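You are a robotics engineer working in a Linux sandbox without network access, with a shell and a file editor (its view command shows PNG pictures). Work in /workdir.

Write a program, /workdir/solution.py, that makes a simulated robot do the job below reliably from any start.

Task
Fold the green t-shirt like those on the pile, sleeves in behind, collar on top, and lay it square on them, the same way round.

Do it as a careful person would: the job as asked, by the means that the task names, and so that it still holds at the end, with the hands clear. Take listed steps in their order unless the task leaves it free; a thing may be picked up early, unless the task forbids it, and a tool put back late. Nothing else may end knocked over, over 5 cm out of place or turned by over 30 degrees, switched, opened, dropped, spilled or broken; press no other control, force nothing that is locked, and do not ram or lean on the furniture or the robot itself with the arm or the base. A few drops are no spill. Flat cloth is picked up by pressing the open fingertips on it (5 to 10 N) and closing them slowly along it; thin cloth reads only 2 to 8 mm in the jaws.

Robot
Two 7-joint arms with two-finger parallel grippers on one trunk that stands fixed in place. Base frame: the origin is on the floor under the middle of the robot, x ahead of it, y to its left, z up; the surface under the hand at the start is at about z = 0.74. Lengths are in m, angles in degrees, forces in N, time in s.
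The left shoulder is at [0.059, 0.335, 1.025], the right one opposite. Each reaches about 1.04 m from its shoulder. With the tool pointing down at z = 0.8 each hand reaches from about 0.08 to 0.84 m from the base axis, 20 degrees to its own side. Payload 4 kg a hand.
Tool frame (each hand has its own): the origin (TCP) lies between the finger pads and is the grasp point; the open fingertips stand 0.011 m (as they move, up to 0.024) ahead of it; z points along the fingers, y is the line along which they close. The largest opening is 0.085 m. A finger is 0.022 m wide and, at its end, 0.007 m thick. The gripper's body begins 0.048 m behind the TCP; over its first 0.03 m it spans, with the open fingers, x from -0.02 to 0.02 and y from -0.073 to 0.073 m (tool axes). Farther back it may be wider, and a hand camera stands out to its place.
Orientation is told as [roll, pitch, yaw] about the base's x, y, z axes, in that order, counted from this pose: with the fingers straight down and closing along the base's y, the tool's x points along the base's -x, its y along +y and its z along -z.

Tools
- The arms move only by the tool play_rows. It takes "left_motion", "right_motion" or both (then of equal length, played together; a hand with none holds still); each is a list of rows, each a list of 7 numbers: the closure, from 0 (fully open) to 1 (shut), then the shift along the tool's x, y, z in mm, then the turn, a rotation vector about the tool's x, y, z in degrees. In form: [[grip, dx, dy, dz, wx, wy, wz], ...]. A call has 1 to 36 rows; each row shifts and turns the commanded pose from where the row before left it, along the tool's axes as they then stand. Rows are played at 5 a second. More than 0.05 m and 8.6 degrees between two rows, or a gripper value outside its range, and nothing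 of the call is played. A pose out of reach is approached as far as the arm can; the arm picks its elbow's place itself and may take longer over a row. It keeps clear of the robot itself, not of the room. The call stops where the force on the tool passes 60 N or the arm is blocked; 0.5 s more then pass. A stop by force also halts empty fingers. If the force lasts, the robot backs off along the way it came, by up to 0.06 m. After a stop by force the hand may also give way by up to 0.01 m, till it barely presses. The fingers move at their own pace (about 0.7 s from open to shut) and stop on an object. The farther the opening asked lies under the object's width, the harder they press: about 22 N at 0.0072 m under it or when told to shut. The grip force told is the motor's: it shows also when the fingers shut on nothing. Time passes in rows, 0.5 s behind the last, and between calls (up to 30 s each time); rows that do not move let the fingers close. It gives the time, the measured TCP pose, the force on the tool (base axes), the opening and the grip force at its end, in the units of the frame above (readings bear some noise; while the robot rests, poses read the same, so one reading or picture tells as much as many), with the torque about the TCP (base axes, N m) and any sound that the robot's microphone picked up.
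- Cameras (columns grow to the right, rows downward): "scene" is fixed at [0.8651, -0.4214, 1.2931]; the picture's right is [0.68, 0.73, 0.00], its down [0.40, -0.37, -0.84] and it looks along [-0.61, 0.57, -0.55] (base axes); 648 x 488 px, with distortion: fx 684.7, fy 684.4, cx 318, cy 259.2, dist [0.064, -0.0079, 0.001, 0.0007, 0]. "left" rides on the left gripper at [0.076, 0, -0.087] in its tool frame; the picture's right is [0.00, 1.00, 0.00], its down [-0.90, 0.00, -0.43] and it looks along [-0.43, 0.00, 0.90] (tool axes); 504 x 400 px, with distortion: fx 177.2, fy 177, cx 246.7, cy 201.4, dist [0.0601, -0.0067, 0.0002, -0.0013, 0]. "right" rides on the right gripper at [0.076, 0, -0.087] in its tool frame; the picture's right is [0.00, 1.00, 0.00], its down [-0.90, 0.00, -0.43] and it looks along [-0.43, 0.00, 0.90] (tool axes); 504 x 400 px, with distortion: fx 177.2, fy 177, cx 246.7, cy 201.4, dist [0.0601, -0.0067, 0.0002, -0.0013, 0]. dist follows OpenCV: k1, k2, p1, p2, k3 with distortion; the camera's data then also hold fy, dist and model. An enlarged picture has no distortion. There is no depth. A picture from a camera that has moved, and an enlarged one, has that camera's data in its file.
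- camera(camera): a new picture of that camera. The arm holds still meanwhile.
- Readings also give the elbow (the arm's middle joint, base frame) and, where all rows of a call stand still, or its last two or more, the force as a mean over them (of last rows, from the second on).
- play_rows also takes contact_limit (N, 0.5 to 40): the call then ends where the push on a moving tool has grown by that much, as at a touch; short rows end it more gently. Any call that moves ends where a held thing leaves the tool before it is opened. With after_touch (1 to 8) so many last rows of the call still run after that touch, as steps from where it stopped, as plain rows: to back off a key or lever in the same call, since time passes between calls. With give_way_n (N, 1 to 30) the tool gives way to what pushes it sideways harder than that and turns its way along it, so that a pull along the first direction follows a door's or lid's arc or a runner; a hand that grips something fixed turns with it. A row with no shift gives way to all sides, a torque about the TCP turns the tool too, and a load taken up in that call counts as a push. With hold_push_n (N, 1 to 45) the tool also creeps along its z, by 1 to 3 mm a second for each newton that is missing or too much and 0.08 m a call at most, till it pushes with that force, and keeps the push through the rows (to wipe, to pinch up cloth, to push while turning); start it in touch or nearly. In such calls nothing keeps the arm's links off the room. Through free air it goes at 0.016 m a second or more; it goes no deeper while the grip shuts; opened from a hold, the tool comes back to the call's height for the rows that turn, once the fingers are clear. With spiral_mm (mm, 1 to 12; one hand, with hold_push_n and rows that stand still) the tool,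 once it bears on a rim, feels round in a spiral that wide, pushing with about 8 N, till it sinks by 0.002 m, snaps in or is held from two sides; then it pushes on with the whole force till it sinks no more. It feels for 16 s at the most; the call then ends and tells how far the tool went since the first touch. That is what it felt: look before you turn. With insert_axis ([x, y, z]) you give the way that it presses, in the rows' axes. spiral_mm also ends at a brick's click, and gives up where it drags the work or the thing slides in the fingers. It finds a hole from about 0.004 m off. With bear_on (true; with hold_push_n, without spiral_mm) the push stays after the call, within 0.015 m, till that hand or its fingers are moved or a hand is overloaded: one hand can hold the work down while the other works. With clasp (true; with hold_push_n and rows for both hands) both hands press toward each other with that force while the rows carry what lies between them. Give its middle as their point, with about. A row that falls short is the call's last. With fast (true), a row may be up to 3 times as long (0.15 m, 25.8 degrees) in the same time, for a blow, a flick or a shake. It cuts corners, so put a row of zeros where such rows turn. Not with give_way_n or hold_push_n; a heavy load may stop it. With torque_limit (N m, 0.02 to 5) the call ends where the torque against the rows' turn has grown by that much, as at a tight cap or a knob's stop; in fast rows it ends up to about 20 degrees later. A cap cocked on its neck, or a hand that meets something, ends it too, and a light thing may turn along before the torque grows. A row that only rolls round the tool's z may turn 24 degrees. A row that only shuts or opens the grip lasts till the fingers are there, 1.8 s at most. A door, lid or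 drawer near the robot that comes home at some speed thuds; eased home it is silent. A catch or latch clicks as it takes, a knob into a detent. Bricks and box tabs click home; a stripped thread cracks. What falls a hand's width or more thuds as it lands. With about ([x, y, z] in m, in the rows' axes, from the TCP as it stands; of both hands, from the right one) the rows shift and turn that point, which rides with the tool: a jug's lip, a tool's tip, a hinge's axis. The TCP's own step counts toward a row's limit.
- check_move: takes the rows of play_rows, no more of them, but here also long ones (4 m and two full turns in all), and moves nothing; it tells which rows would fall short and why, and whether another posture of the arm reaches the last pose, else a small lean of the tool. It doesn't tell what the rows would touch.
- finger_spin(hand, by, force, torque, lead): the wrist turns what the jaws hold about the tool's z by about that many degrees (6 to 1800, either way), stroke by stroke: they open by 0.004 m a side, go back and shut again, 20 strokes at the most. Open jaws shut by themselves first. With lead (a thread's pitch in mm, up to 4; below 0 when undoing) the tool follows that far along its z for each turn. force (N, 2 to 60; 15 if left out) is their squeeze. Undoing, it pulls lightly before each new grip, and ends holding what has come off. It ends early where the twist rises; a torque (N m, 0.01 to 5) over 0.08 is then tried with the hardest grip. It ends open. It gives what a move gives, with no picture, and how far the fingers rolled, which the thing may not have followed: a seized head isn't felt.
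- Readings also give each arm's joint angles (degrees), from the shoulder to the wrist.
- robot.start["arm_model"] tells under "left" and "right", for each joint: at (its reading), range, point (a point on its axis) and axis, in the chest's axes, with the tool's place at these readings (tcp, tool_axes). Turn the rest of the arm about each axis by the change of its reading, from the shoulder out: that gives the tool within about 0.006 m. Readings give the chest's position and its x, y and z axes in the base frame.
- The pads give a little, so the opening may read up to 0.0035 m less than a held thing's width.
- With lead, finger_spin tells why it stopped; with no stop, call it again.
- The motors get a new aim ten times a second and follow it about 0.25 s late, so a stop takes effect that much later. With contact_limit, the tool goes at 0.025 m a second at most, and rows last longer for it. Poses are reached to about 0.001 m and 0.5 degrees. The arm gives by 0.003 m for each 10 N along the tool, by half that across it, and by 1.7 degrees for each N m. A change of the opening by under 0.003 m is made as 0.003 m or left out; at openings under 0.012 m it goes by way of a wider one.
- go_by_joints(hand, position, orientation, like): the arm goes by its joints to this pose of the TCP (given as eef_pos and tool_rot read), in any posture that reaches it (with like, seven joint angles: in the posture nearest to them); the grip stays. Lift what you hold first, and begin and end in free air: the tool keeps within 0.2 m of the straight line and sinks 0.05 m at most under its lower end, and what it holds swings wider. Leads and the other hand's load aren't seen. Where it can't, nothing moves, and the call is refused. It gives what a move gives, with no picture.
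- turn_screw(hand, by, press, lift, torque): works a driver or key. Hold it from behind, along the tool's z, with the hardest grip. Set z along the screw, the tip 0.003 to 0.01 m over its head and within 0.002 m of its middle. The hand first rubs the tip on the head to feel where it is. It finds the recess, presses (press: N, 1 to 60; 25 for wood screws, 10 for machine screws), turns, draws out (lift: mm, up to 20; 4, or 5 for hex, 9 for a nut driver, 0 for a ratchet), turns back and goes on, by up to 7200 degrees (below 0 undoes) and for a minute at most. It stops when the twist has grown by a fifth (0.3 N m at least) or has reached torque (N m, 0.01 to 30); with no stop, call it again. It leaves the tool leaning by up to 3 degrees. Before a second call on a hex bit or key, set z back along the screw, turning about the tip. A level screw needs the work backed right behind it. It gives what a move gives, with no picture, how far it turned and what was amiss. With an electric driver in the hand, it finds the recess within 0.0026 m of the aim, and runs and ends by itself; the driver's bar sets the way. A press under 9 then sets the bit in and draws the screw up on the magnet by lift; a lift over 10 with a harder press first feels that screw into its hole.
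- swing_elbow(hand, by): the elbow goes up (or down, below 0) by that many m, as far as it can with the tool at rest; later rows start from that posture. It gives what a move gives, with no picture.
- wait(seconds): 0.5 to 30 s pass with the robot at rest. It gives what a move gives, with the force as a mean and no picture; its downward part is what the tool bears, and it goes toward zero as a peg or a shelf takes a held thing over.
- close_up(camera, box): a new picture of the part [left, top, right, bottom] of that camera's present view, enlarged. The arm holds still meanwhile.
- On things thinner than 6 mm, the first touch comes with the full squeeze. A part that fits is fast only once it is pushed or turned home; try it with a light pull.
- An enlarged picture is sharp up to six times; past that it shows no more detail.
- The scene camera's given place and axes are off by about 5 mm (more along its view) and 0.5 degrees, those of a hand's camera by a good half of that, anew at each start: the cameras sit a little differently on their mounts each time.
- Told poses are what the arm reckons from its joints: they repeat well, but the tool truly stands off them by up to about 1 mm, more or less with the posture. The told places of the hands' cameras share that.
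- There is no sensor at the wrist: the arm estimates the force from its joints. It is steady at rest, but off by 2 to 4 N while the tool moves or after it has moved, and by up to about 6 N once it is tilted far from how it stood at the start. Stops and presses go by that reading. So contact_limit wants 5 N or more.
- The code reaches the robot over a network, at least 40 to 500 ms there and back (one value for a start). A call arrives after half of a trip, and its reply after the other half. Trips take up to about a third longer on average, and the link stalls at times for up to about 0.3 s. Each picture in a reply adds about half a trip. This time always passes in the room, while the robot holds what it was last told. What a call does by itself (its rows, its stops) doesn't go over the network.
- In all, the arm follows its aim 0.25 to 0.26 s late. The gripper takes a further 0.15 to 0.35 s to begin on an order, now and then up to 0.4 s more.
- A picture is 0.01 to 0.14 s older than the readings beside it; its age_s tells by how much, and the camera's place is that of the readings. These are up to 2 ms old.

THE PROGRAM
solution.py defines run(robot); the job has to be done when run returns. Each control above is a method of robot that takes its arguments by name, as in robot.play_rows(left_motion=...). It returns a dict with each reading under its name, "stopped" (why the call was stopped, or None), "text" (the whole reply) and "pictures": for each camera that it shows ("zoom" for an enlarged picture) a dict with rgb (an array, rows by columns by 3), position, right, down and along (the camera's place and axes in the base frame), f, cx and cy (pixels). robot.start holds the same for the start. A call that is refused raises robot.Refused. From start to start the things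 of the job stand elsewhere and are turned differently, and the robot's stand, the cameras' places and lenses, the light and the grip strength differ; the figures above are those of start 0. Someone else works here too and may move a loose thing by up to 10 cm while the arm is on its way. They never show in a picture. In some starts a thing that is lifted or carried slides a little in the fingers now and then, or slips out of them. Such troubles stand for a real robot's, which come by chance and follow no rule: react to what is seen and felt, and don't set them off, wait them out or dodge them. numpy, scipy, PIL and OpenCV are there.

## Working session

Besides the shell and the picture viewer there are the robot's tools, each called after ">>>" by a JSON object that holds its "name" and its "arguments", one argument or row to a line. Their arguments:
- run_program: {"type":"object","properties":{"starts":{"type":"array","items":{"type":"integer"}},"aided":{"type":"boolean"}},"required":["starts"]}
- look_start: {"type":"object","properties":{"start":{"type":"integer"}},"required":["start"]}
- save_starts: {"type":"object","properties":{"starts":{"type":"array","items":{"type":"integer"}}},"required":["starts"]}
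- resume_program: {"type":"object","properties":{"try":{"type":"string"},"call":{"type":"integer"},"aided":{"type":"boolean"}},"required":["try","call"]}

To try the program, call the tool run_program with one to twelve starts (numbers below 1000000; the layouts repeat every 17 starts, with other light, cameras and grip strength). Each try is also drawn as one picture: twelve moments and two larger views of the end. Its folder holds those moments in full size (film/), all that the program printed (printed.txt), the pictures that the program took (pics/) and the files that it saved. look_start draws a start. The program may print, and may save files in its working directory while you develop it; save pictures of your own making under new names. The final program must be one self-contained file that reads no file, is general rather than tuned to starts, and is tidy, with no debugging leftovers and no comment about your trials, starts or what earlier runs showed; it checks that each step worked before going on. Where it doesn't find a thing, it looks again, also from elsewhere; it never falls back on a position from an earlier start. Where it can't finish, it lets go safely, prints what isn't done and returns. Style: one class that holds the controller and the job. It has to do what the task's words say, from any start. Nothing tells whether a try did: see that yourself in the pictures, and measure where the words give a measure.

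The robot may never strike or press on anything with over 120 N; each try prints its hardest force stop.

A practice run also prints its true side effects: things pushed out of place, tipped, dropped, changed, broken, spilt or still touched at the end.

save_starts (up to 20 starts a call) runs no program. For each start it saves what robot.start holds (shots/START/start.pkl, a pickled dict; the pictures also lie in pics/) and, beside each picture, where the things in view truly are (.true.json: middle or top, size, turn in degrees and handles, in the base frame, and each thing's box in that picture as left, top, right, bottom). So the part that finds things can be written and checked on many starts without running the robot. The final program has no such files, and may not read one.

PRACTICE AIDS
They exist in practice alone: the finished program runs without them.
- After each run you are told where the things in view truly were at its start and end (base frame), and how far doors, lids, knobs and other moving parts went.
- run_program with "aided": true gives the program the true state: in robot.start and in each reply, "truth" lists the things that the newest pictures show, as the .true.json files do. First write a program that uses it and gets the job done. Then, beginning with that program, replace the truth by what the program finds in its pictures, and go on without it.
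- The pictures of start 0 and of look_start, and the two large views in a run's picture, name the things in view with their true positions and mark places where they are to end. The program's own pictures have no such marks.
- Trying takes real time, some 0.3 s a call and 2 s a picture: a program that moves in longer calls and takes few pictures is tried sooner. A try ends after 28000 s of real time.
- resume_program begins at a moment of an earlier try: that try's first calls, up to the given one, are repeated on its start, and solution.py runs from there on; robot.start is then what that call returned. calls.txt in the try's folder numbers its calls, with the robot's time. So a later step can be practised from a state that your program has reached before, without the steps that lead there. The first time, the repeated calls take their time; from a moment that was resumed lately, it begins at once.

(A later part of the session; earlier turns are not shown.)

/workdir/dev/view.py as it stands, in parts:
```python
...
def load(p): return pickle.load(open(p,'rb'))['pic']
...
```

>>> {"name": "run_program", "arguments": {
  "starts": [118,119,120,121,125,126,127,129,131,132,133,134],
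  "aided": true
}}

```text
start 118: the program ran to its end; ended at 242 s after 107 calls; force stops 0; side effects: none; picture: runs/039_start118/film.png
truly, at the start (base frame, m): green t-shirt middle [0.404, 0.101, 0.753], its own corners (two of the hem, then the upper outer ends) [[0.599, -0.124, 0.742], [0.599, 0.296, 0.741], [0.279, 0.355, 0.752], [0.294, -0.132, 0.776]], the middle of its top edge [0.267, 0.111, 0.743], 45% lying open; folded green t-shirt middle [0.415, 0.533, 0.769], turned -89.0 degrees; folded green t-shirt middle [0.432, 0.538, 0.749], turned -92.0 degrees; small martini glass middle [0.567, -0.295, 0.796], turned 90.0 degrees
truly, at the end (base frame, m): green t-shirt middle [0.397, 0.534, 0.793], its own corners (two of the hem, then the upper outer ends) [[0.54, 0.636, 0.788], [0.532, 0.492, 0.784], [0.475, 0.464, 0.798], [0.479, 0.617, 0.792]], the middle of its top edge [0.583, 0.529, 0.781], 29% lying open; small martini glass middle [0.567, -0.295, 0.796], turned 90.0 degrees; folded green t-shirt middle [0.415, 0.533, 0.769], turned -89.0 degrees; napkin middle [0.378, -0.395, 0.74], its own corners [[0.245, -0.259, 0.741], [0.241, -0.519, 0.742], [0.504, -0.526, 0.741], [0.508, -0.266, 0.741]], 100% lying open
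The shirt lies folded on the pile.

start 119: the program ran to its end; ended at 255 s after 115 calls; force stops 0; side effects: none; picture: runs/039_start119/film.png
truly, at the start (base frame, m): green t-shirt middle [0.545, -0.055, 0.753], its own corners (two of the hem, then the upper outer ends) [[0.748, -0.273, 0.742], [0.734, 0.151, 0.741], [0.41, 0.195, 0.751], [0.444, -0.291, 0.777]], the middle of its top edge [0.408, -0.049, 0.742], 45% lying open; small martini glass middle [0.667, -0.395, 0.796], turned 90.0 degrees; folded green t-shirt middle [0.524, 0.426, 0.769], turned -89.0 degrees; folded green t-shirt middle [0.541, 0.431, 0.749], turned -91.0 degrees; carafe stopper middle [0.66, -0.468, 0.758], turned 90.0 degrees; napkin middle [0.478, -0.495, 0.74], its own corners [[0.345, -0.359, 0.741], [0.341, -0.619, 0.742], [0.604, -0.626, 0.741], [0.608, -0.366, 0.741]], 100% lying open; small holder middle [0.66, -0.496, 0.746], turned -90.0 degrees; atomiser cap middle [0.66, -0.522, 0.764], turned 90.0 degrees
truly, at the end (base frame, m): green t-shirt middle [0.506, 0.425, 0.794], its own corners (two of the hem, then the upper outer ends) [[0.673, 0.476, 0.781], [0.674, 0.381, 0.797], [0.544, 0.397, 0.784], [0.574, 0.451, 0.804]], the middle of its top edge [0.672, 0.434, 0.787], 27% lying open; folded green t-shirt middle [0.523, 0.426, 0.769], turned -89.0 degrees; folded green t-shirt middle [0.541, 0.431, 0.749], turned -91.0 degrees; small martini glass middle [0.667, -0.395, 0.796], turned 90.0 degrees
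The shirt lies folded on the pile.

start 120: the program ran to its end; ended at 250 s after 115 calls; force stops 0; side effects: none; picture: runs/039_start120/film.png
truly, at the start (base frame, m): green t-shirt middle [0.415, -0.084, 0.753], its own corners (two of the hem, then the upper outer ends) [[0.589, -0.326, 0.742], [0.628, 0.093, 0.741], [0.315, 0.182, 0.75], [0.284, -0.305, 0.777]], the middle of its top edge [0.281, -0.06, 0.742], 45% lying open; small martini glass middle [0.567, -0.445, 0.796], turned 90.0 degrees; carafe stopper middle [0.56, -0.518, 0.758], turned 90.0 degrees; folded green t-shirt middle [0.423, 0.376, 0.769], turned -89.0 degrees; small holder middle [0.56, -0.546, 0.746], turned -90.0 degrees; napkin middle [0.379, -0.545, 0.74], its own corners [[0.245, -0.409, 0.741], [0.241, -0.669, 0.742], [0.504, -0.676, 0.741], [0.508, -0.416, 0.741]], 100% lying open; atomiser cap middle [0.56, -0.572, 0.764], turned 90.0 degrees; folded green t-shirt middle [0.441, 0.381, 0.749], turned -91.0 degrees
truly, at the end (base frame, m): green t-shirt middle [0.415, 0.378, 0.794], its own corners (two of the hem, then the upper outer ends) [[0.55, 0.468, 0.781], [0.547, 0.318, 0.781], [0.503, 0.354, 0.792], [0.498, 0.376, 0.795]], the middle of its top edge [0.597, 0.376, 0.782], 29% lying open; folded green t-shirt middle [0.423, 0.376, 0.769], turned -89.0 degrees; folded green t-shirt middle [0.441, 0.381, 0.749], turned -91.0 degrees; small martini glass middle [0.567, -0.445, 0.796], turned 90.0 degrees
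The shirt lies folded on the pile.

start 121: the program ran to its end; ended at 242 s after 107 calls; force stops 0; side effects: none; picture: runs/039_start121/film.png
truly, at the start (base frame, m): green t-shirt middle [0.42, -0.125, 0.753], its own corners (two of the hem, then the upper outer ends) [[0.603, -0.36, 0.742], [0.624, 0.061, 0.741], [0.308, 0.136, 0.751], [0.298, -0.352, 0.777]], the middle of its top edge [0.284, -0.107, 0.742], 45% lying open; small martini glass middle [0.567, -0.495, 0.796], turned 90.0 degrees; folded green t-shirt middle [0.409, 0.329, 0.769], turned -88.0 degrees; folded green t-shirt middle [0.425, 0.336, 0.749], turned -90.0 degrees; carafe stopper middle [0.56, -0.568, 0.758], turned 90.0 degrees; atomiser cap middle [0.56, -0.622, 0.764], turned 90.0 degrees; small holder middle [0.56, -0.596, 0.746], turned -90.0 degrees; napkin middle [0.378, -0.595, 0.74], its own corners [[0.245, -0.459, 0.741], [0.241, -0.719, 0.742], [0.504, -0.726, 0.741], [0.508, -0.466, 0.741]], 100% lying open; laundry basket middle [0.78, 0.34, 0.777], turned -90.0 degrees; copper cup middle [0.567, -0.696, 0.761], turned 90.0 degrees
truly, at the end (base frame, m): green t-shirt middle [0.387, 0.332, 0.796], its own corners (two of the hem, then the upper outer ends) [[0.515, 0.389, 0.781], [0.537, 0.261, 0.788], [0.446, 0.308, 0.786], [0.465, 0.38, 0.79]], the middle of its top edge [0.561, 0.334, 0.781], 26% lying open; folded green t-shirt middle [0.409, 0.33, 0.769], turned -88.0 degrees; folded green t-shirt middle [0.425, 0.336, 0.749], turned -90.0 degrees
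The shirt lies folded on the pile.

start 125: the program ran to its end; ended at 257 s after 114 calls; force stops 0; side effects: none; picture: runs/039_start125/film.png
truly, at the start (base frame, m): green t-shirt middle [0.402, -0.023, 0.753], its own corners (two of the hem, then the upper outer ends) [[0.601, -0.244, 0.742], [0.594, 0.18, 0.741], [0.272, 0.23, 0.751], [0.296, -0.257, 0.777]], the middle of its top edge [0.265, -0.014, 0.742], 45% lying open; small martini glass middle [0.567, -0.395, 0.796], turned 90.0 degrees; folded green t-shirt middle [0.423, 0.426, 0.769], turned -89.0 degrees; folded green t-shirt middle [0.441, 0.431, 0.749], turned -91.0 degrees; carafe stopper middle [0.56, -0.468, 0.758], turned 90.0 degrees; small holder middle [0.56, -0.496, 0.746], turned -90.0 degrees; atomiser cap middle [0.56, -0.522, 0.764], turned 90.0 degrees; napkin middle [0.379, -0.495, 0.74], its own corners [[0.245, -0.359, 0.741], [0.241, -0.619, 0.742], [0.504, -0.626, 0.741], [0.508, -0.366, 0.741]], 100% lying open; laundry basket middle [0.78, 0.44, 0.777], turned -90.0 degrees
truly, at the end (base frame, m): green t-shirt middle [0.413, 0.426, 0.794], its own corners (two of the hem, then the upper outer ends) [[0.54, 0.492, 0.782], [0.524, 0.34, 0.788], [0.488, 0.377, 0.784], [0.44, 0.488, 0.79]], the middle of its top edge [0.604, 0.437, 0.781], 28% lying open; folded green t-shirt middle [0.423, 0.426, 0.769], turned -89.0 degrees; folded green t-shirt middle [0.441, 0.431, 0.749], turned -91.0 degrees
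The shirt lies folded on the pile.

start 126: the program ran to its end; ended at 250 s after 119 calls; force stops 0; side effects: none; picture: runs/039_start126/film.png
truly, at the start (base frame, m): green t-shirt middle [0.538, -0.135, 0.753], its own corners (two of the hem, then the upper outer ends) [[0.718, -0.372, 0.742], [0.747, 0.051, 0.741], [0.43, 0.129, 0.75], [0.414, -0.359, 0.778]], the middle of its top edge [0.402, -0.115, 0.742], 46% lying open; small martini glass middle [0.667, -0.495, 0.796], turned 90.0 degrees; napkin middle [0.479, -0.595, 0.74], its own corners [[0.345, -0.459, 0.741], [0.341, -0.719, 0.742], [0.604, -0.726, 0.741], [0.608, -0.466, 0.741]], 100% lying open; folded green t-shirt middle [0.523, 0.326, 0.769], turned -89.0 degrees; carafe stopper middle [0.66, -0.568, 0.758], turned 90.0 degrees; folded green t-shirt middle [0.541, 0.331, 0.749], turned -91.0 degrees; small holder middle [0.66, -0.596, 0.746], turned -90.0 degrees; atomiser cap middle [0.66, -0.622, 0.764], turned 90.0 degrees; copper cup middle [0.667, -0.696, 0.761], turned 90.0 degrees
truly, at the end (base frame, m): green t-shirt middle [0.516, 0.326, 0.795], its own corners (two of the hem, then the upper outer ends) [[0.647, 0.431, 0.785], [0.638, 0.253, 0.789], [0.603, 0.26, 0.797], [0.594, 0.338, 0.791]], the middle of its top edge [0.702, 0.333, 0.781], 29% lying open; folded green t-shirt middle [0.523, 0.326, 0.769], turned -89.0 degrees; folded green t-shirt middle [0.541, 0.331, 0.749], turned -91.0 degrees
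The shirt lies folded on the pile.

start 127: the program ran to its end; ended at 267 s after 121 calls; force stops 0; side effects: none; picture: runs/039_start127/film.png
truly, at the start (base frame, m): green t-shirt middle [0.42, 0.023, 0.753], its own corners (two of the hem, then the upper outer ends) [[0.624, -0.194, 0.742], [0.606, 0.227, 0.741], [0.285, 0.273, 0.75], [0.32, -0.213, 0.778]], the middle of its top edge [0.283, 0.028, 0.742], 45% lying open; small martini glass middle [0.567, -0.345, 0.796], turned 90.0 degrees; folded green t-shirt middle [0.415, 0.483, 0.769], turned -89.0 degrees; folded green t-shirt middle [0.432, 0.488, 0.749], turned -91.0 degrees; carafe stopper middle [0.56, -0.418, 0.758], turned 90.0 degrees
truly, at the end (base frame, m): green t-shirt middle [0.393, 0.488, 0.794], its own corners (two of the hem, then the upper outer ends) [[0.511, 0.551, 0.781], [0.538, 0.428, 0.781], [0.463, 0.46, 0.785], [0.48, 0.509, 0.786]], the middle of its top edge [0.577, 0.485, 0.781], 28% lying open; folded green t-shirt middle [0.416, 0.485, 0.769], turned -89.0 degrees; folded green t-shirt middle [0.433, 0.488, 0.749], turned -91.0 degrees
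The shirt lies folded on the pile.

start 129: the program ran to its end; ended at 325 s after 125 calls; force stops 0; side effects: none; picture: runs/039_start129/film.png
truly, at the start (base frame, m): green t-shirt middle [0.399, 0.082, 0.753], its own corners (two of the hem, then the upper outer ends) [[0.594, -0.144, 0.742], [0.594, 0.277, 0.741], [0.276, 0.338, 0.75], [0.289, -0.15, 0.777]], the middle of its top edge [0.263, 0.093, 0.742], 45% lying open; small martini glass middle [0.567, -0.295, 0.796], turned 90.0 degrees; folded green t-shirt middle [0.423, 0.526, 0.769], turned -89.0 degrees; folded green t-shirt middle [0.44, 0.531, 0.749], turned -91.0 degrees; carafe stopper middle [0.56, -0.368, 0.758], turned 90.0 degrees; small holder middle [0.56, -0.396, 0.746], turned -90.0 degrees; atomiser cap middle [0.56, -0.422, 0.764], turned 90.0 degrees; napkin middle [0.379, -0.395, 0.74], its own corners [[0.245, -0.259, 0.741], [0.241, -0.519, 0.742], [0.504, -0.526, 0.741], [0.508, -0.266, 0.741]], 100% lying open; laundry basket middle [0.78, 0.54, 0.777], turned -90.0 degrees
truly, at the end (base frame, m): green t-shirt middle [0.406, 0.521, 0.793], its own corners (two of the hem, then the upper outer ends) [[0.523, 0.554, 0.786], [0.555, 0.454, 0.784], [0.492, 0.497, 0.784], [0.465, 0.662, 0.791]], the middle of its top edge [0.597, 0.518, 0.781], 28% lying open; small martini glass middle [0.567, -0.295, 0.796], turned 90.0 degrees; folded green t-shirt middle [0.423, 0.526, 0.769], turned -89.0 degrees; napkin middle [0.379, -0.395, 0.74], its own corners [[0.245, -0.259, 0.741], [0.241, -0.519, 0.742], [0.504, -0.526, 0.741], [0.508, -0.266, 0.741]], 100% lying open; small holder middle [0.56, -0.396, 0.746], turned -90.0 degrees; folded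 green t-shirt middle [0.44, 0.531, 0.749], turned -91.0 degrees
The shirt lies folded on the pile.

start 131: the program ran to its end; ended at 252 s after 111 calls; force stops 0; side effects: none; picture: runs/039_start131/film.png
truly, at the start (base frame, m): green t-shirt middle [0.556, 0.073, 0.753], its own corners (two of the hem, then the upper outer ends) [[0.743, -0.158, 0.742], [0.757, 0.263, 0.741], [0.44, 0.333, 0.751], [0.438, -0.154, 0.778]], the middle of its top edge [0.42, 0.089, 0.742], 45% lying open; small martini glass middle [0.667, -0.295, 0.796], turned 90.0 degrees; folded green t-shirt middle [0.524, 0.526, 0.769], turned -89.0 degrees; folded green t-shirt middle [0.541, 0.531, 0.749], turned -91.0 degrees; carafe stopper middle [0.66, -0.368, 0.758], turned 90.0 degrees; napkin middle [0.478, -0.395, 0.74], its own corners [[0.345, -0.259, 0.741], [0.341, -0.519, 0.742], [0.604, -0.526, 0.741], [0.608, -0.266, 0.741]], 100% lying open; small holder middle [0.66, -0.396, 0.746], turned -90.0 degrees; atomiser cap middle [0.66, -0.422, 0.764], turned 90.0 degrees
truly, at the end (base frame, m): green t-shirt middle [0.506, 0.529, 0.793], its own corners (two of the hem, then the upper outer ends) [[0.663, 0.566, 0.783], [0.684, 0.446, 0.781], [0.585, 0.517, 0.798], [0.566, 0.602, 0.793]], the middle of its top edge [0.676, 0.54, 0.781], 26% lying open; small martini glass middle [0.667, -0.295, 0.796], turned 90.0 degrees; folded green t-shirt middle [0.524, 0.527, 0.769], turned -89.0 degrees; napkin middle [0.478, -0.395, 0.74], its own corners [[0.345, -0.259, 0.741], [0.341, -0.519, 0.742], [0.604, -0.526, 0.741], [0.608, -0.266, 0.741]], 100% lying open; folded green t-shirt middle [0.541, 0.532, 0.749], turned -91.0 degrees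; carafe stopper middle [0.66, -0.368, 0.758], turned 90.0 degrees
The shirt lies folded on the pile.

start 132: the program ran to its end; ended at 262 s after 112 calls; force stops 0; side effects: none; picture: runs/039_start132/film.png
truly, at the start (base frame, m): green t-shirt middle [0.404, 0.051, 0.753], its own corners (two of the hem, then the upper outer ends) [[0.599, -0.174, 0.742], [0.599, 0.246, 0.741], [0.279, 0.305, 0.752], [0.294, -0.182, 0.776]], the middle of its top edge [0.267, 0.061, 0.743], 45% lying open; small martini glass middle [0.567, -0.345, 0.796], turned 90.0 degrees; folded green t-shirt middle [0.424, 0.476, 0.769], turned -89.0 degrees; folded green t-shirt middle [0.441, 0.481, 0.749], turned -91.0 degrees; carafe stopper middle [0.56, -0.418, 0.758], turned 90.0 degrees; small holder middle [0.56, -0.446, 0.746], turned -90.0 degrees; atomiser cap middle [0.56, -0.472, 0.764], turned 90.0 degrees; napkin middle [0.378, -0.445, 0.74], its own corners [[0.245, -0.309, 0.741], [0.241, -0.569, 0.742], [0.504, -0.576, 0.741], [0.508, -0.316, 0.741]], 100% lying open
truly, at the end (base frame, m): green t-shirt middle [0.418, 0.48, 0.794], its own corners (two of the hem, then the upper outer ends) [[0.49, 0.532, 0.781], [0.46, 0.389, 0.78], [0.556, 0.433, 0.78], [0.528, 0.503, 0.8]], the middle of its top edge [0.618, 0.491, 0.747], 28% lying open; small martini glass middle [0.567, -0.345, 0.796], turned 90.0 degrees
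Stopped: the shirt stands out over the pile's edges. Not done: having it square on the pile.

start 133: the program ran to its end; ended at 265 s after 123 calls; force stops 0; side effects: none; picture: runs/039_start133/film.png
truly, at the start (base frame, m): green t-shirt middle [0.414, 0.036, 0.753], its own corners (two of the hem, then the upper outer ends) [[0.634, -0.165, 0.742], [0.584, 0.253, 0.741], [0.26, 0.276, 0.75], [0.332, -0.208, 0.778]], the middle of its top edge [0.276, 0.031, 0.742], 45% lying open; folded green t-shirt middle [0.424, 0.526, 0.769], turned -89.0 degrees; folded green t-shirt middle [0.441, 0.531, 0.749], turned -91.0 degrees; small martini glass middle [0.567, -0.295, 0.796], turned 90.0 degrees; laundry basket middle [0.78, 0.54, 0.777], turned -90.0 degrees
truly, at the end (base frame, m): green t-shirt middle [0.407, 0.524, 0.793], its own corners (two of the hem, then the upper outer ends) [[0.542, 0.556, 0.8], [0.545, 0.49, 0.797], [0.487, 0.51, 0.784], [0.474, 0.651, 0.796]], the middle of its top edge [0.585, 0.51, 0.781], 28% lying open; small martini glass middle [0.567, -0.295, 0.796], turned 90.0 degrees; folded green t-shirt middle [0.423, 0.526, 0.769], turned -89.0 degrees; napkin middle [0.378, -0.395, 0.74], its own corners [[0.245, -0.259, 0.741], [0.241, -0.519, 0.742], [0.504, -0.526, 0.741], [0.508, -0.266, 0.741]], 100% lying open; folded green t-shirt middle [0.441, 0.531, 0.749], turned -91.0 degrees
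The shirt lies folded on the pile.

start 134: the program ran to its end; ended at 268 s after 110 calls; force stops 0; side effects: none; picture: runs/039_start134/film.png
truly, at the start (base frame, m): green t-shirt middle [0.453, -0.142, 0.753], its own corners (two of the hem, then the upper outer ends) [[0.653, -0.363, 0.742], [0.644, 0.058, 0.741], [0.324, 0.111, 0.75], [0.348, -0.376, 0.777]], the middle of its top edge [0.317, -0.133, 0.742], 45% lying open; small martini glass middle [0.567, -0.495, 0.796], turned 90.0 degrees; folded green t-shirt middle [0.421, 0.33, 0.769], turned -89.0 degrees; folded green t-shirt middle [0.439, 0.335, 0.749], turned -92.0 degrees; carafe stopper middle [0.56, -0.568, 0.758], turned 90.0 degrees; atomiser cap middle [0.56, -0.622, 0.764], turned 90.0 degrees; small holder middle [0.56, -0.596, 0.746], turned -90.0 degrees; napkin middle [0.378, -0.595, 0.74], its own corners [[0.245, -0.459, 0.741], [0.241, -0.719, 0.742], [0.504, -0.726, 0.741], [0.508, -0.466, 0.741]], 100% lying open; laundry basket middle [0.78, 0.34, 0.777], turned -90.0 degrees
truly, at the end (base frame, m): green t-shirt middle [0.404, 0.331, 0.795], its own corners (two of the hem, then the upper outer ends) [[0.53, 0.389, 0.788], [0.546, 0.276, 0.796], [0.489, 0.32, 0.784], [0.463, 0.45, 0.802]], the middle of its top edge [0.582, 0.326, 0.781], 27% lying open; folded green t-shirt middle [0.423, 0.334, 0.769], turned -89.0 degrees; folded green t-shirt middle [0.44, 0.337, 0.749], turned -92.0 degrees
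The shirt lies folded on the pile.
```

```bash
cd /workdir; python3 dev/final.py 039; python3 dev/skew.py 039;  python3 dev/stages.py 039 v4:0.2:0.96:0.38 v7:0.22:0.72:0.25:0.76
```

```text
039_start118 L+10 R+8 far+2 near+9 297x365 (278x353)
039_start119 L+11 R+8 far-6 near-1 298x345 (278x352)
039_start120 L+14 R+3 far+8 near-1 295x358 (277x351)
039_start121 L+2 R-2 far-7 near+9 275x353 (276x350)
039_start125 L-2 R+6 far+16 near-1 282x368 (278x352)
039_start126 L+18 R+2 far+16 near+0 298x366 (277x350)
039_start127 L+9 R+6 far-3 near+17 293x365 (278x352)
039_start129 L+8 R+20 far+8 near+3 308x366 (278x354)
039_start131 L-2 R+6 far-6 near+3 278x346 (274x349)
039_start132 L-2 R-3 far+38 near+11 273x405 (280x355)
039_start133 L+0 R+19 far+1 near+1 294x350 (274x347)
039_start134 L-4 R+25 far-4 near+5 300x355 (279x354)
039_118  pile 413 533 | al -11 fold  +1 tips +19 mid +0 +0 neck  +3 len 329 | text -49 near -16 bowl  -7 txt  -4 bx -9 sh 150 -147 far 179 near -189 len 368
039_119  pile 526 422 | al -29 fold +26 tips +22 mid -2 +0 neck  +6 len 317 | text -17 near  +8 bowl  +1 txt  +0 bx-15 sh 151 -146 far 171 near -175 len 346
039_120  pile 427 379 | al -34 fold +31 tips  +0 mid +0 +1 neck  +2 len 327 | text -17 near  -9 bowl  -1 txt  -3 bx  1 sh 154 -141 far 184 near -174 len 358
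039_121  pile 409 333 | al -31 fold  +8 tips -23 mid +0 +1 neck  +5 len 323 | text  -5 near +17 bowl  +4 txt  +3 bx-11 sh 141 -137 far 169 near -188 len 358
039_125  pile 429 428 | al -42 fold -23 tips -55 mid -3 +1 neck  -1 len 333 | text -13 near  +6 bowl  +7 txt  +7 bx 10 sh 139 -147 far 194 near -179 len 374
039_126  pile 523 329 | al  -7 fold  +6 tips +22 mid -4 +2 neck -11 len 329 | text -11 near -13 bowl  +0 txt  -1 bx 18 sh 159 -140 far 193 near -178 len 372
039_127  pile 414 490 | al -15 fold  -8 tips  -8 mid +0 +0 neck  +2 len 330 | text +24 near +45 bowl  -2 txt  +1 bx -1 sh 140 -144 far 172 near -192 len 364
039_129  pile 425 526 | al -35 fold -40 tips -28 mid -6 -3 neck  +2 len 337 | text  +6 near  +8 bowl  -7 txt -10 bx  3 sh 135 -159 far 186 near -182 len 368
039_131  pile 522 530 | al -28 fold  +6 tips -41 mid -1 +0 neck  +8 len 322 | text +24 near +18 bowl  +4 txt  +1 bx-13 sh 135 -145 far 170 near -181 len 352
039_132  pile 422 479 | al -39 fold -26 tips -50 mid +0 +7 neck -22 len 347 | text+130 near -16 bowl  +1 txt  -5 bx 53 sh 137 -134 far 215 near -190 len 406
039_133  pile 425 524 | al -42 fold  -9 tips -15 mid -3 -2 neck  +7 len 322 | text -28 near -16 bowl  -8 txt  +0 bx -1 sh 133 -158 far 175 near -177 len 353
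039_134  pile 421 339 | al -16 fold -32 tips -35 mid-11 -6 neck  +3 len 327 | text  -3 near  +9 bowl  -7 txt  -6 bx  0 sh 132 -163 far 172 near -180 len 352
mean     pile 446 442 | al -28 fold  -4 tips -16 mid -2 +0 neck  +0 len 328 | text  +3 near  +3 bowl  -1 txt  -1 bx  2 sh 142 -147 far 182 near -182 len 364
sd       pile  45  78 | al +11 fold +21 tips +26 mid +3 +3 neck  +8 len   7 | text +43 near +18 bowl  +5 txt  +4 bx 17 sh   8    8 far  13 near    5 len  15
```

View /workdir/pics/f.png

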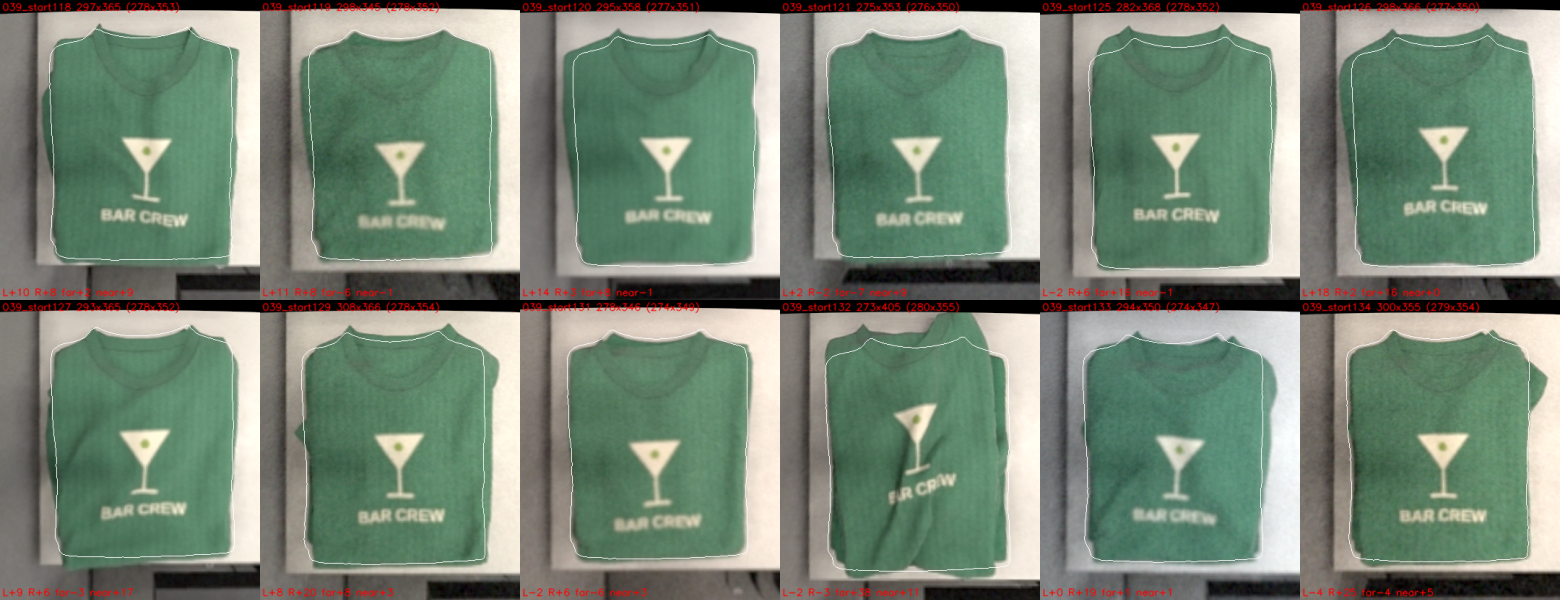

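View /workdir/pics/o.png

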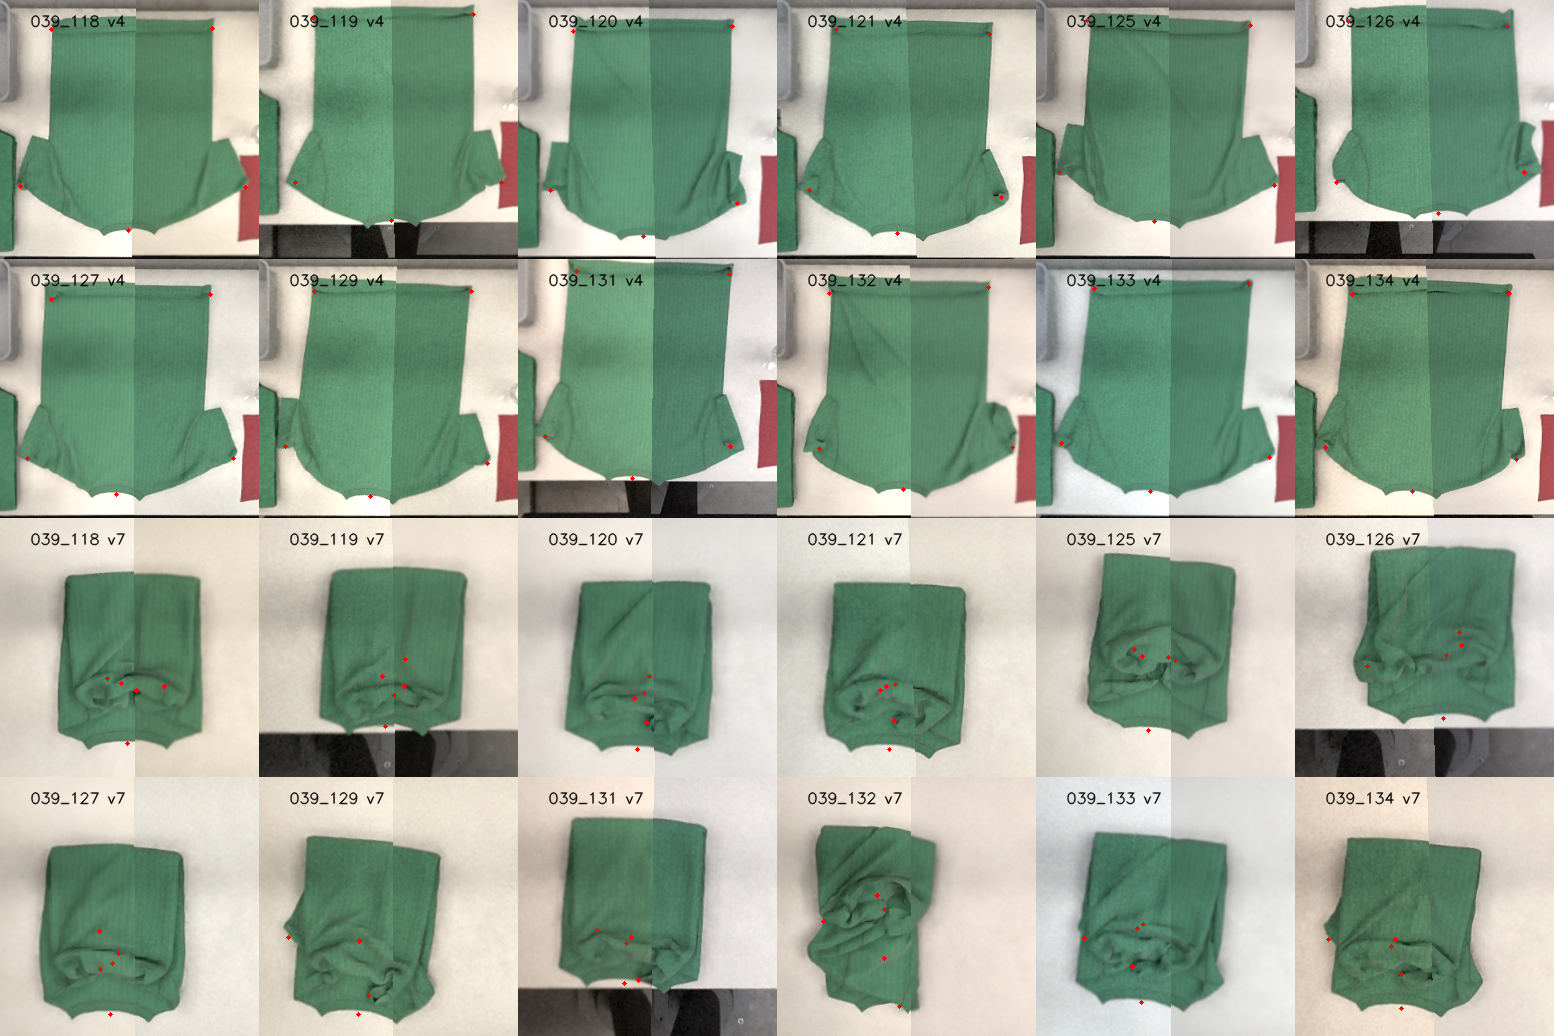

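```bash
cd /workdir && python3 dev/stages.py 039 v5:0.22:0.97:0.33:0.755 v6:0.22:0.97:0.25:0.755; for s in 129 132 133 134 125 126; do echo $s $(grep "== edge" runs/039_start$s/log.txt | awk '{printf "%s ", $3; if (NR%4==0) printf "| "}'); done
```

```text
129 -2 -1 +16 +37 | -8 -7 +0 +17 | +4 -12 -15 -15 |
132 +9 +12 +11 +9 | +1 +0 +2 +2 | -11 -9 -7 -8 |
133 +10 +4 +12 +13 | -1 -3 -4 -2 | +23 +10 -3 -4 | +17 +4 -3 -5 | +12 -5 -3 -5 |
134 -6 -8 +15 +6 | +27 +30 +14 -2 | +16 +3 -12 -13 |
125 +7 +8 +5 +0 | +3 +4 +3 +0 | +0 -3 -1 +0 | +3 +1 +1 +1 |
126 +19 +14 +8 +2 | +7 +4 +0 -1 | +5 +5 +4 +1 | +1 +2 +0 -3 |
```

View /workdir/pics/o.png

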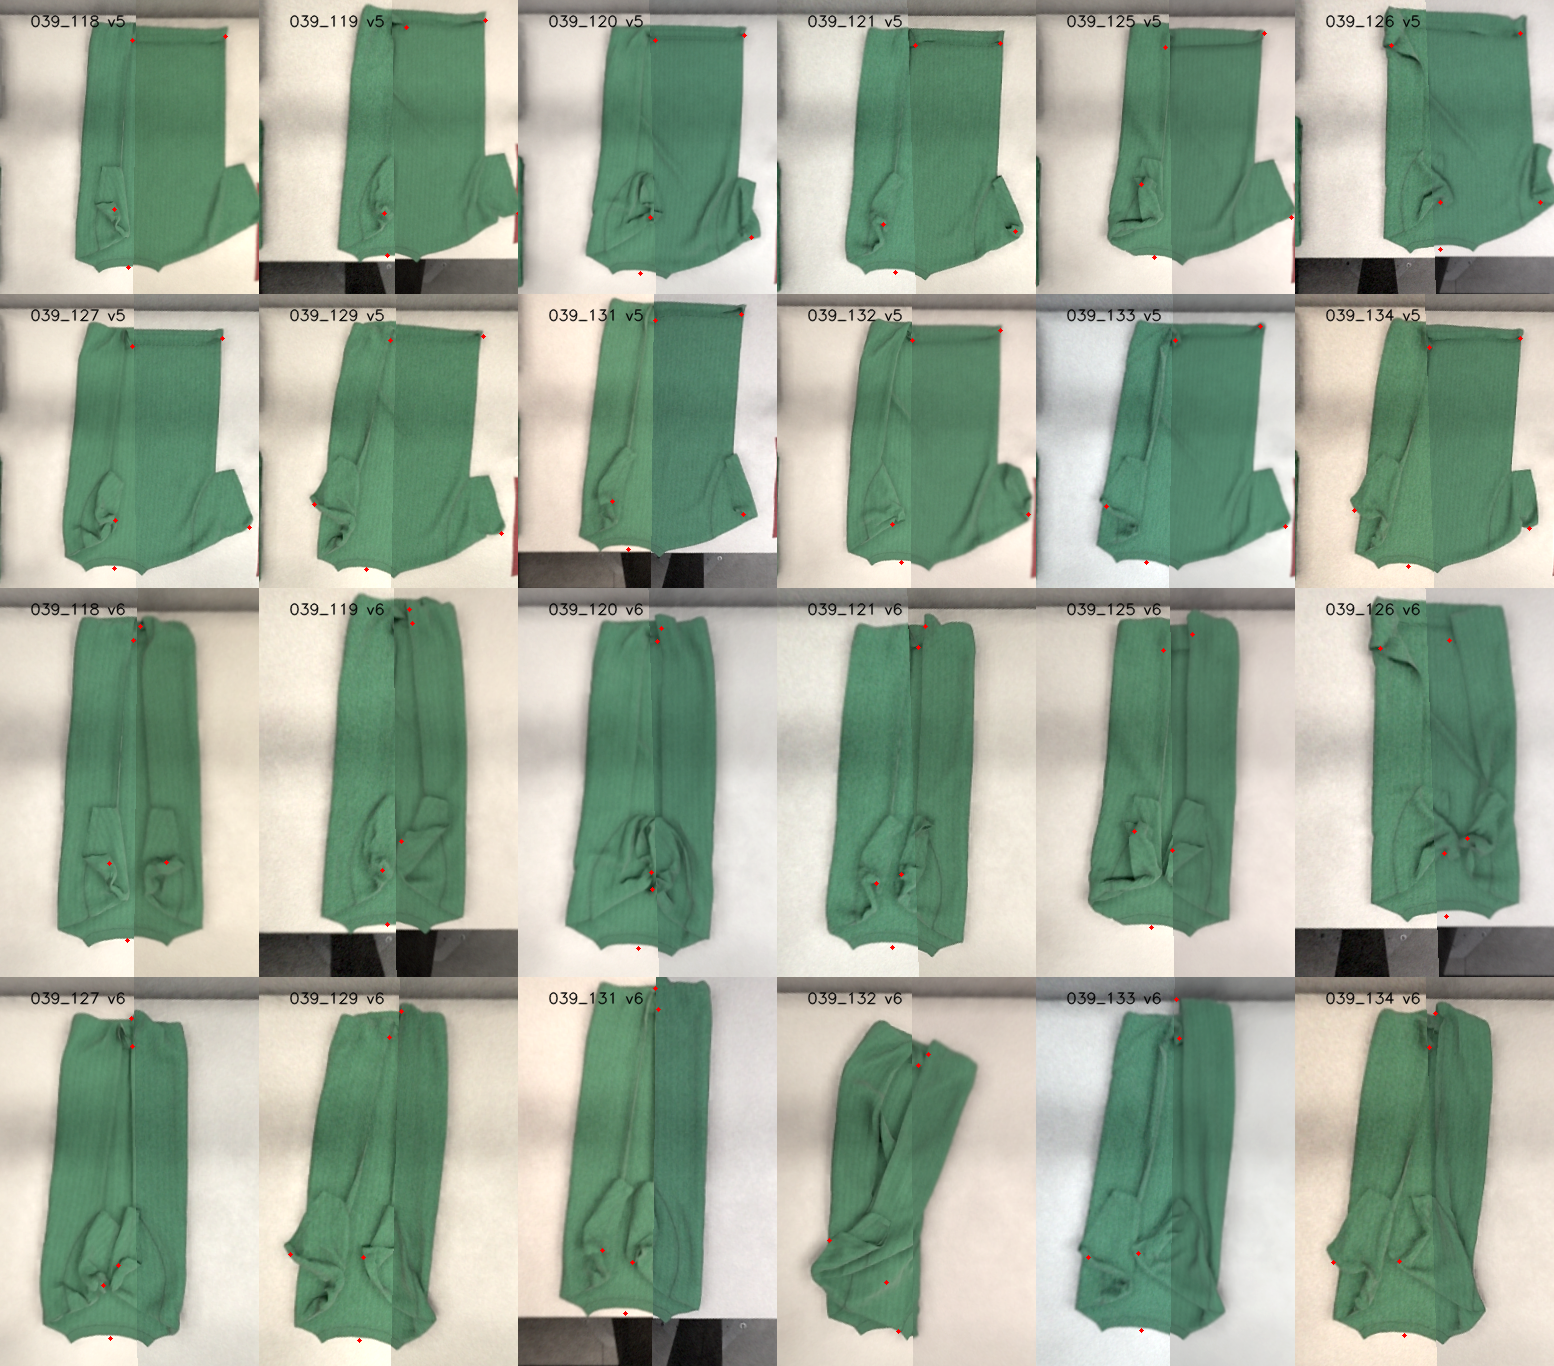

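```bash
cd /workdir && python3 - <<'E'
import cv2,glob,numpy as np,pickle
def L(s,n):
    im=pickle.load(open(f'runs/039_start{s}/{n}.pkl','rb'))['pic']['rgb'][...,::-1].astype('f4')
    im=np.ascontiguousarray(np.clip((im/np.percentile(im,97))**.7*255,0,255).astype('u1')); cv2.putText(im,f'{s} {n}',(5,20),0,.6,(0,0,255),2); return im
cv2.imwrite('pics/z.png',np.vstack([np.hstack([L(132,'rel6_right'),L(132,'v6a_right'),L(132,'rel6_left')]),np.hstack([L(126,'rel5_left'),L(126,'v5a_left'),L(126,'rel5_right')])]))
E
grep -n -A2 -E "^(pinch|turn_flap|let_go|fold_flap|draw_in)" runs/039_start132/log.txt | sed -n '/t=1[4-9]/,+2p' | cut -c1-140 | tail -48
```

```text
19:pinch t=17.7 real=32  
20-     L [0.595 0.228 0.745] [271   0   0] F [-1.2, 0.8, -0.1] w0.0444 [ 18  50  13  85 -13  47 -91]
21-     R [ 0.603 -0.138  0.746] [-89   0   0] F [0.0, -0.8, 1.4] w0.0453 [  9  54 -19  77  20  52  58]
124:fold_flap t=140.3 real=1250  
125-     L [0.565 0.201 1.146] [90  5 -1] F [0.8, 0.1, 0.4] w0.0000 [10 27 -9 49  4 99 73]
126-     R [ 0.42  -0.147  0.901] [-232    0    0] F [1.5, 0.0, 0.1] w0.0852 [  -5   28  -45  104   22   58 -101]
131:fold_flap t=153.1 real=1266  
132-     L [ 0.403 -0.006  0.845] [128   7  -8] F [0.3, 0.2, 0.5] w0.0423 [ 40  28  -5 107   2  34   7]
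133-     R [ 0.877 -0.222  0.846] [-183   40   -2] F [0.5, 1.1, -0.5] w0.0360 [ 18  56  16  66  -7  20 -11]
134:fold_flap t=164.6 real=1277  
135-     L [ 0.39  -0.285  0.805] [127  21 -27] F [0.8, -0.2, 0.7] w0.0423 [ 50  50 -26  92  80  25 -80]
136-     R [ 0.877 -0.219  0.806] [-182   40   -1] F [-1.3, 2.0, -0.1] w0.0360 [-12  72 -59  66  98  48 -66]
137:pinch t=166.1 real=1284  
138-     L [ 0.39  -0.285  0.751] [127  21 -28] F [-0.6, 0.2, 0.8] w0.0423 [ 53  54 -20  92  94  20 -95]
139-     R [ 0.877 -0.221  0.753] [-183   40   -2] F [-0.4, 1.2, 0.7] w0.0360 [-11  76 -56  66 104  45 -72]
140:pinch t=168.0 real=1308  
141-     L [ 0.41  -0.28   0.749] [127  21 -28] F [-0.9, -1.2, 6.6] w0.0024 [ 51  55 -19  92  97  18 -96]
142-     R [ 0.884 -0.203  0.751] [-182   40   -2] F [-0.3, -1.6, 5.6] w0.0027 [ -9  77 -56  63 102  45 -71]
143:turn_flap t=172.1 real=1370  
144-     L [0.423 0.004 0.758] [227   6  -8] F [-0.6, 0.4, 0.8] w0.0021 [  24   42  -24  109   34   26 -118]
145-     R [ 0.892 -0.027  0.762] [-182   40   -2] F [0.1, -0.2, 2.3] w0.0027 [ 14  83 -57  39  96  54 -64]
146:let_go t=174.5 real=1410  
147-     L [0.423 0.004 0.758] [227   6  -8] F [-0.4, 0.1, 0.7] w0.0021 [  24   42  -24  109   33   26 -118]
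148-     R [ 0.891 -0.028  0.841] [-182   40   -2] F [-0.2, 1.8, -0.3] w0.0852 [ 13  77 -60  37  92  59 -59]
149:fold_flap t=177.1 real=1440  
150-     L [0.423 0.004 0.758] [227   6  -8] F [-0.3, 0.5, 1.0] w0.0021 [  24   42  -24  109   33   26 -118]
151-     R [ 0.7   -0.198  0.95 ] [-182    0    0] F [0.9, -0.9, 0.6] w0.0852 [ -3  65 -73  34  62 102 -32]
159:let_go t=186.6 real=1542  
160-     L [0.422 0.002 0.841] [228   7  -9] F [0.5, 0.3, -0.6] w0.0852 [  18   34  -33  105   27   38 -113]
161-     R [ 0.565 -0.199  1.146] [-90   5   1] F [1.4, -0.9, -0.6] w0.0000 [10 27 -9 49  4 99 73]
162:fold_flap t=188.7 real=1568  
163-     L [0.42  0.151 0.9  ] [227   0   0] F [-0.1, -0.6, -0.6] w0.0852 [ -2  26 -39 105  19  56 -92]
164-     R [ 0.565 -0.199  1.146] [-90   5   1] F [2.2, -0.3, -0.5] w0.0000 [10 27 -9 49  4 99 73]
```

View /workdir/pics/z.png

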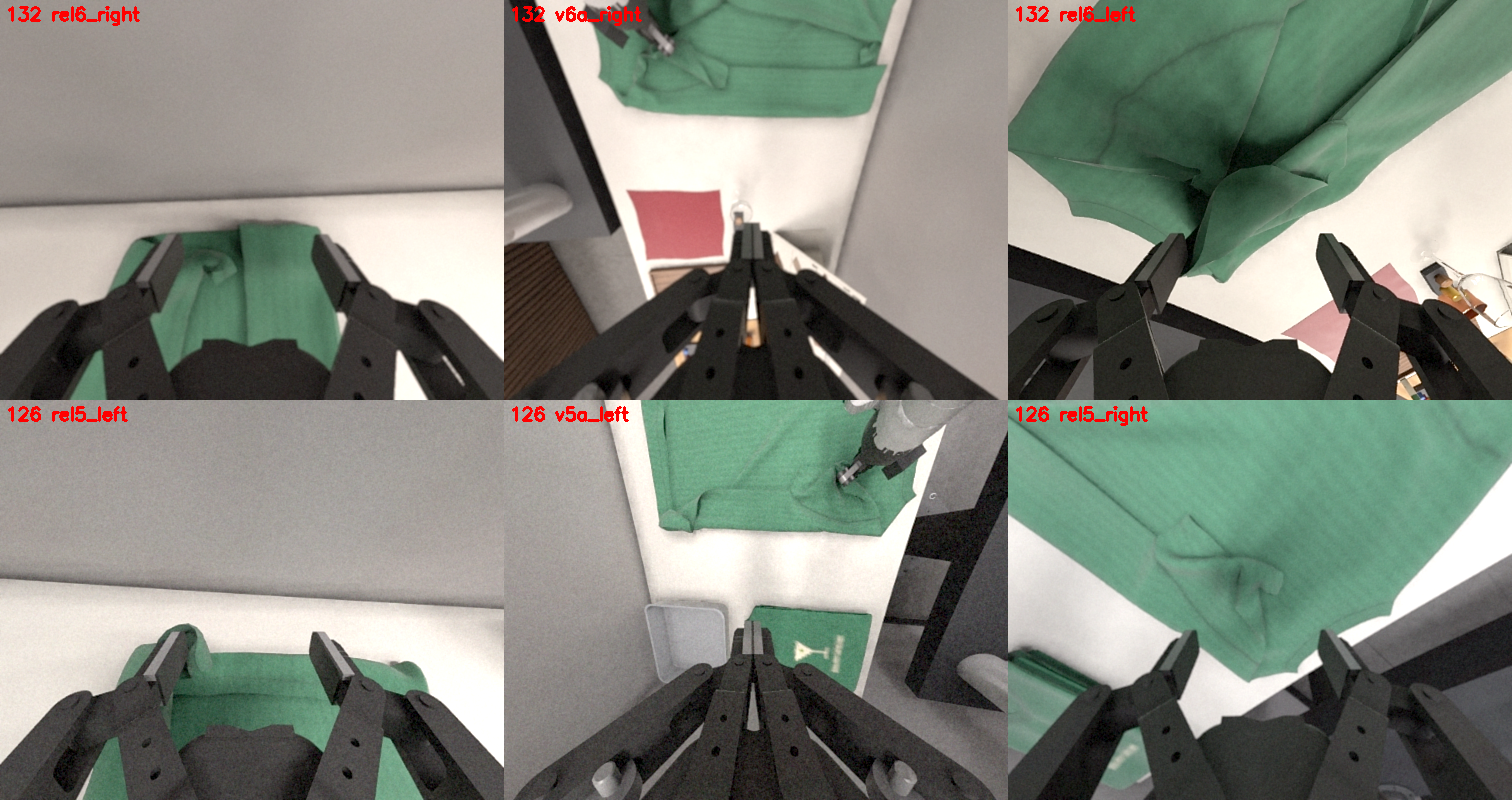

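```bash
cd /workdir && python3 dev/profs.py 039 | cut -c1-120; for r in runs/039*; do echo ${r: -3} $(grep "^snap" $r/log.txt | sed -n '4,5p' | sed 's/.*| neck/neck/' | tr '\n' ' ') $(grep "== table" $r/log.txt| cut -d, -f6) $(grep "view v4" $r/log.txt | head -1| sed 's/.*own//; s/mid.*//'); done
```

```text
39_118 rot-1 neck +0 +2 L  +0  +1  -2  -5  -9 -14 -23 -26 R  +0  +0  -2  -3  -6 -10 -17 -20 W  +1  +1  -4  -8 -16
39_119 rot-1 neck +0 +8 L  -2  -3  -6 -10 -18 -25 -30 -40 R  -2  -1  +0  +0  +0  -3  -8 -15 W  -4  -4  -6 -10 -18
39_120 rot-3 neck -2 +0 L  +6  +2  -4  -5 -14 -16 -17 -20 R  -5  -2  -3  -7  -8 -11 -19 -27 W  +1  +0  -8 -13 -22
39_121 rot-4 neck -2 -3 L  -9  -6  -7 -11 -11  -9 -11 -16 R  -2  -1  -2  -6  -9 -11 -16 -21 W -12  -8 -10 -17 -20
39_125 rot-4 neck +4 +1 L -13  -9 -11 -17 -26 -27 -27 -31 R  +6  +3  +3  +3  +2  -3  -6 -12 W  -7  -6  -7 -13 -23
39_126 rot+2 neck +2 +1 L  +6  +4  +0  +0  -5 -12 -15 -14 R  +1  +2  +0  -2  +3  +6  +0  -4 W  +7  +7  +0  -2  -2
39_127 rot-3 neck +1 +0 L  -6  +2  +2  -1  -6 -13 -15 -22 R  -8  -1  +0  -3  -6  -9 -14 -20 W -14  +1  +1  -4 -12
39_129 rot-6 neck -5 -3 L -10  -8  +8 +13  -9 -10 -18 -24 R  +0 -10 -15 -16 -13 -12 -17 -25 W  -9 -19  -7  -2 -23
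39_131 rot-5 neck +0 -1 L -10  -9  -7  -8 -10 -13 -18 -24 R  +4  +2  +0  -1  -7 -12 -16 -19 W  -6  -6  -6  -9 -18
39_132 rot-2 neck -4 -1 L  +0 +31 +26  +5  +3  +1  -6 -42 R -99 -99 -99 -99 -78 -46 -14 -73 W -99 -72 -78 -99 -74
39_133 rot-6 neck -1 +1 L  -4  -5  +0  -7 -14 -21 -29 -34 R +12  -1  -4  -5  -5  -3  -9 -18 W  +7  -6  -3 -13 -19
39_134 rot-6 neck -8 -9 L  -5  -8 +17  +2 -14 -15 -17 -25 R +10 +11 -11 -12  -7  -8  -9 -18 W  +5  +3  +6  -9 -21
L5 mean  -3  -2  +0  -3 -11 -15 -19 -25 sd  +6  +5  +6  +8  +6  +6  +6  +7
L mean  -3  +0  +1  -3 -11 -14 -19 -27 sd  +6 +10 +10  +8  +7  +7  +6  +8
R mean  -7  -8 -11 -13 -11 -10 -12 -23 sd +29 +28 +28 +27 +20 +12  +5 +16
W mean -11  -9 -10 -17 -22 -25 -31 -50 sd +28 +20 +21 +25 +16  +8  +7 +21
118 neck f +7 l +20 z 36 x 208 neck f-603 l +9 z 2 x 287 0.055] [[0.875, 0.291, 0.747], [0.878, -0.178, 0.747], [0.412, -0.276, 0.754], [0.414, 0.382, 0.757]] neck [0.287, 0.065, 0.742]
119 neck f +22 l +11 z 21 x 264 neck f-616 l +6 z 2 x 315 -0.047] [[0.905, 0.188, 0.747], [0.918, -0.28, 0.755], [0.428, -0.363, 0.755], [0.427, 0.239, 0.753]] neck [0.316, -0.04, 0.742]
120 neck f +15 l +22 z 17 x 216 neck f-625 l +28 z 2 x 265 -0.097] [[0.869, 0.135, 0.748], [0.882, -0.328, 0.756], [0.366, -0.345, 0.758], [0.404, 0.203, 0.748]] neck [0.268, -0.068, 0.742]
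121 neck f +5 l +21 z 29 x 206 neck f-614 l +43 z 2 x 276 -0.145] [[0.875, 0.08, 0.749], [0.859, -0.369, 0.757], [0.382, -0.405, 0.771], [0.403, 0.157, 0.762]] neck [0.277, -0.1, 0.742]
125 neck f +13 l +27 z 49 x 214 neck f-578 l +42 z 2 x 312 -0.049] [[0.9, 0.191, 0.743], [0.886, -0.287, 0.75], [0.419, -0.357, 0.746], [0.455, 0.272, 0.758]] neck [0.312, -0.006, 0.742]
126 neck f +8 l -27 z 36 x 254 neck f-600 l -26 z 2 x 335 -0.145] [[0.906, 0.086, 0.746], [0.889, -0.377, 0.75], [0.457, -0.419, 0.755], [0.44, 0.113, 0.754]] neck [0.335, -0.171, 0.742]
127 neck f +8 l +58 z 28 x 209 neck f-614 l +56 z 2 x 276 0.008] [[0.862, 0.24, 0.747], [0.859, -0.22, 0.758], [0.378, -0.284, 0.751], [0.429, 0.312, 0.762]] neck [0.276, 0.065, 0.742]
129 neck f +4 l +59 z 22 x 205 neck f-626 l +63 z 2 x 264 0.053] [[0.866, 0.28, 0.747], [0.865, -0.18, 0.759], [0.362, -0.225, 0.752], [0.416, 0.365, 0.745]] neck [0.265, 0.116, 0.742]
131 neck f +10 l +49 z 26 x 254 neck f-616 l +53 z 2 x 317 0.051] [[0.924, 0.27, 0.754], [0.916, -0.178, 0.758], [0.411, -0.182, 0.755], [0.441, 0.359, 0.759]] neck [0.318, 0.105, 0.742]
132 neck f +0 l +11 z 34 x 201 neck f-605 l +21 z 2 x 285 0.001] [[0.86, 0.239, 0.757], [0.878, -0.225, 0.745], [0.41, -0.297, 0.764], [0.405, 0.269, 0.768]] neck [0.285, 0.023, 0.742]
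133 neck f +0 l +44 z 29 x 200 neck f-609 l +53 z 2 x 281 0.049] [[0.878, 0.265, 0.747], [0.888, -0.181, 0.757], [0.379, -0.244, 0.751], [0.426, 0.365, 0.773]] neck [0.281, 0.103, 0.742]
134 neck f +2 l +40 z 27 x 202 neck f-611 l +56 z 2 x 279 -0.141] [[0.857, 0.091, 0.746], [0.858, -0.367, 0.757], [0.375, -0.39, 0.75], [0.41, 0.17, 0.773]] neck [0.279, -0.084, 0.742]
```

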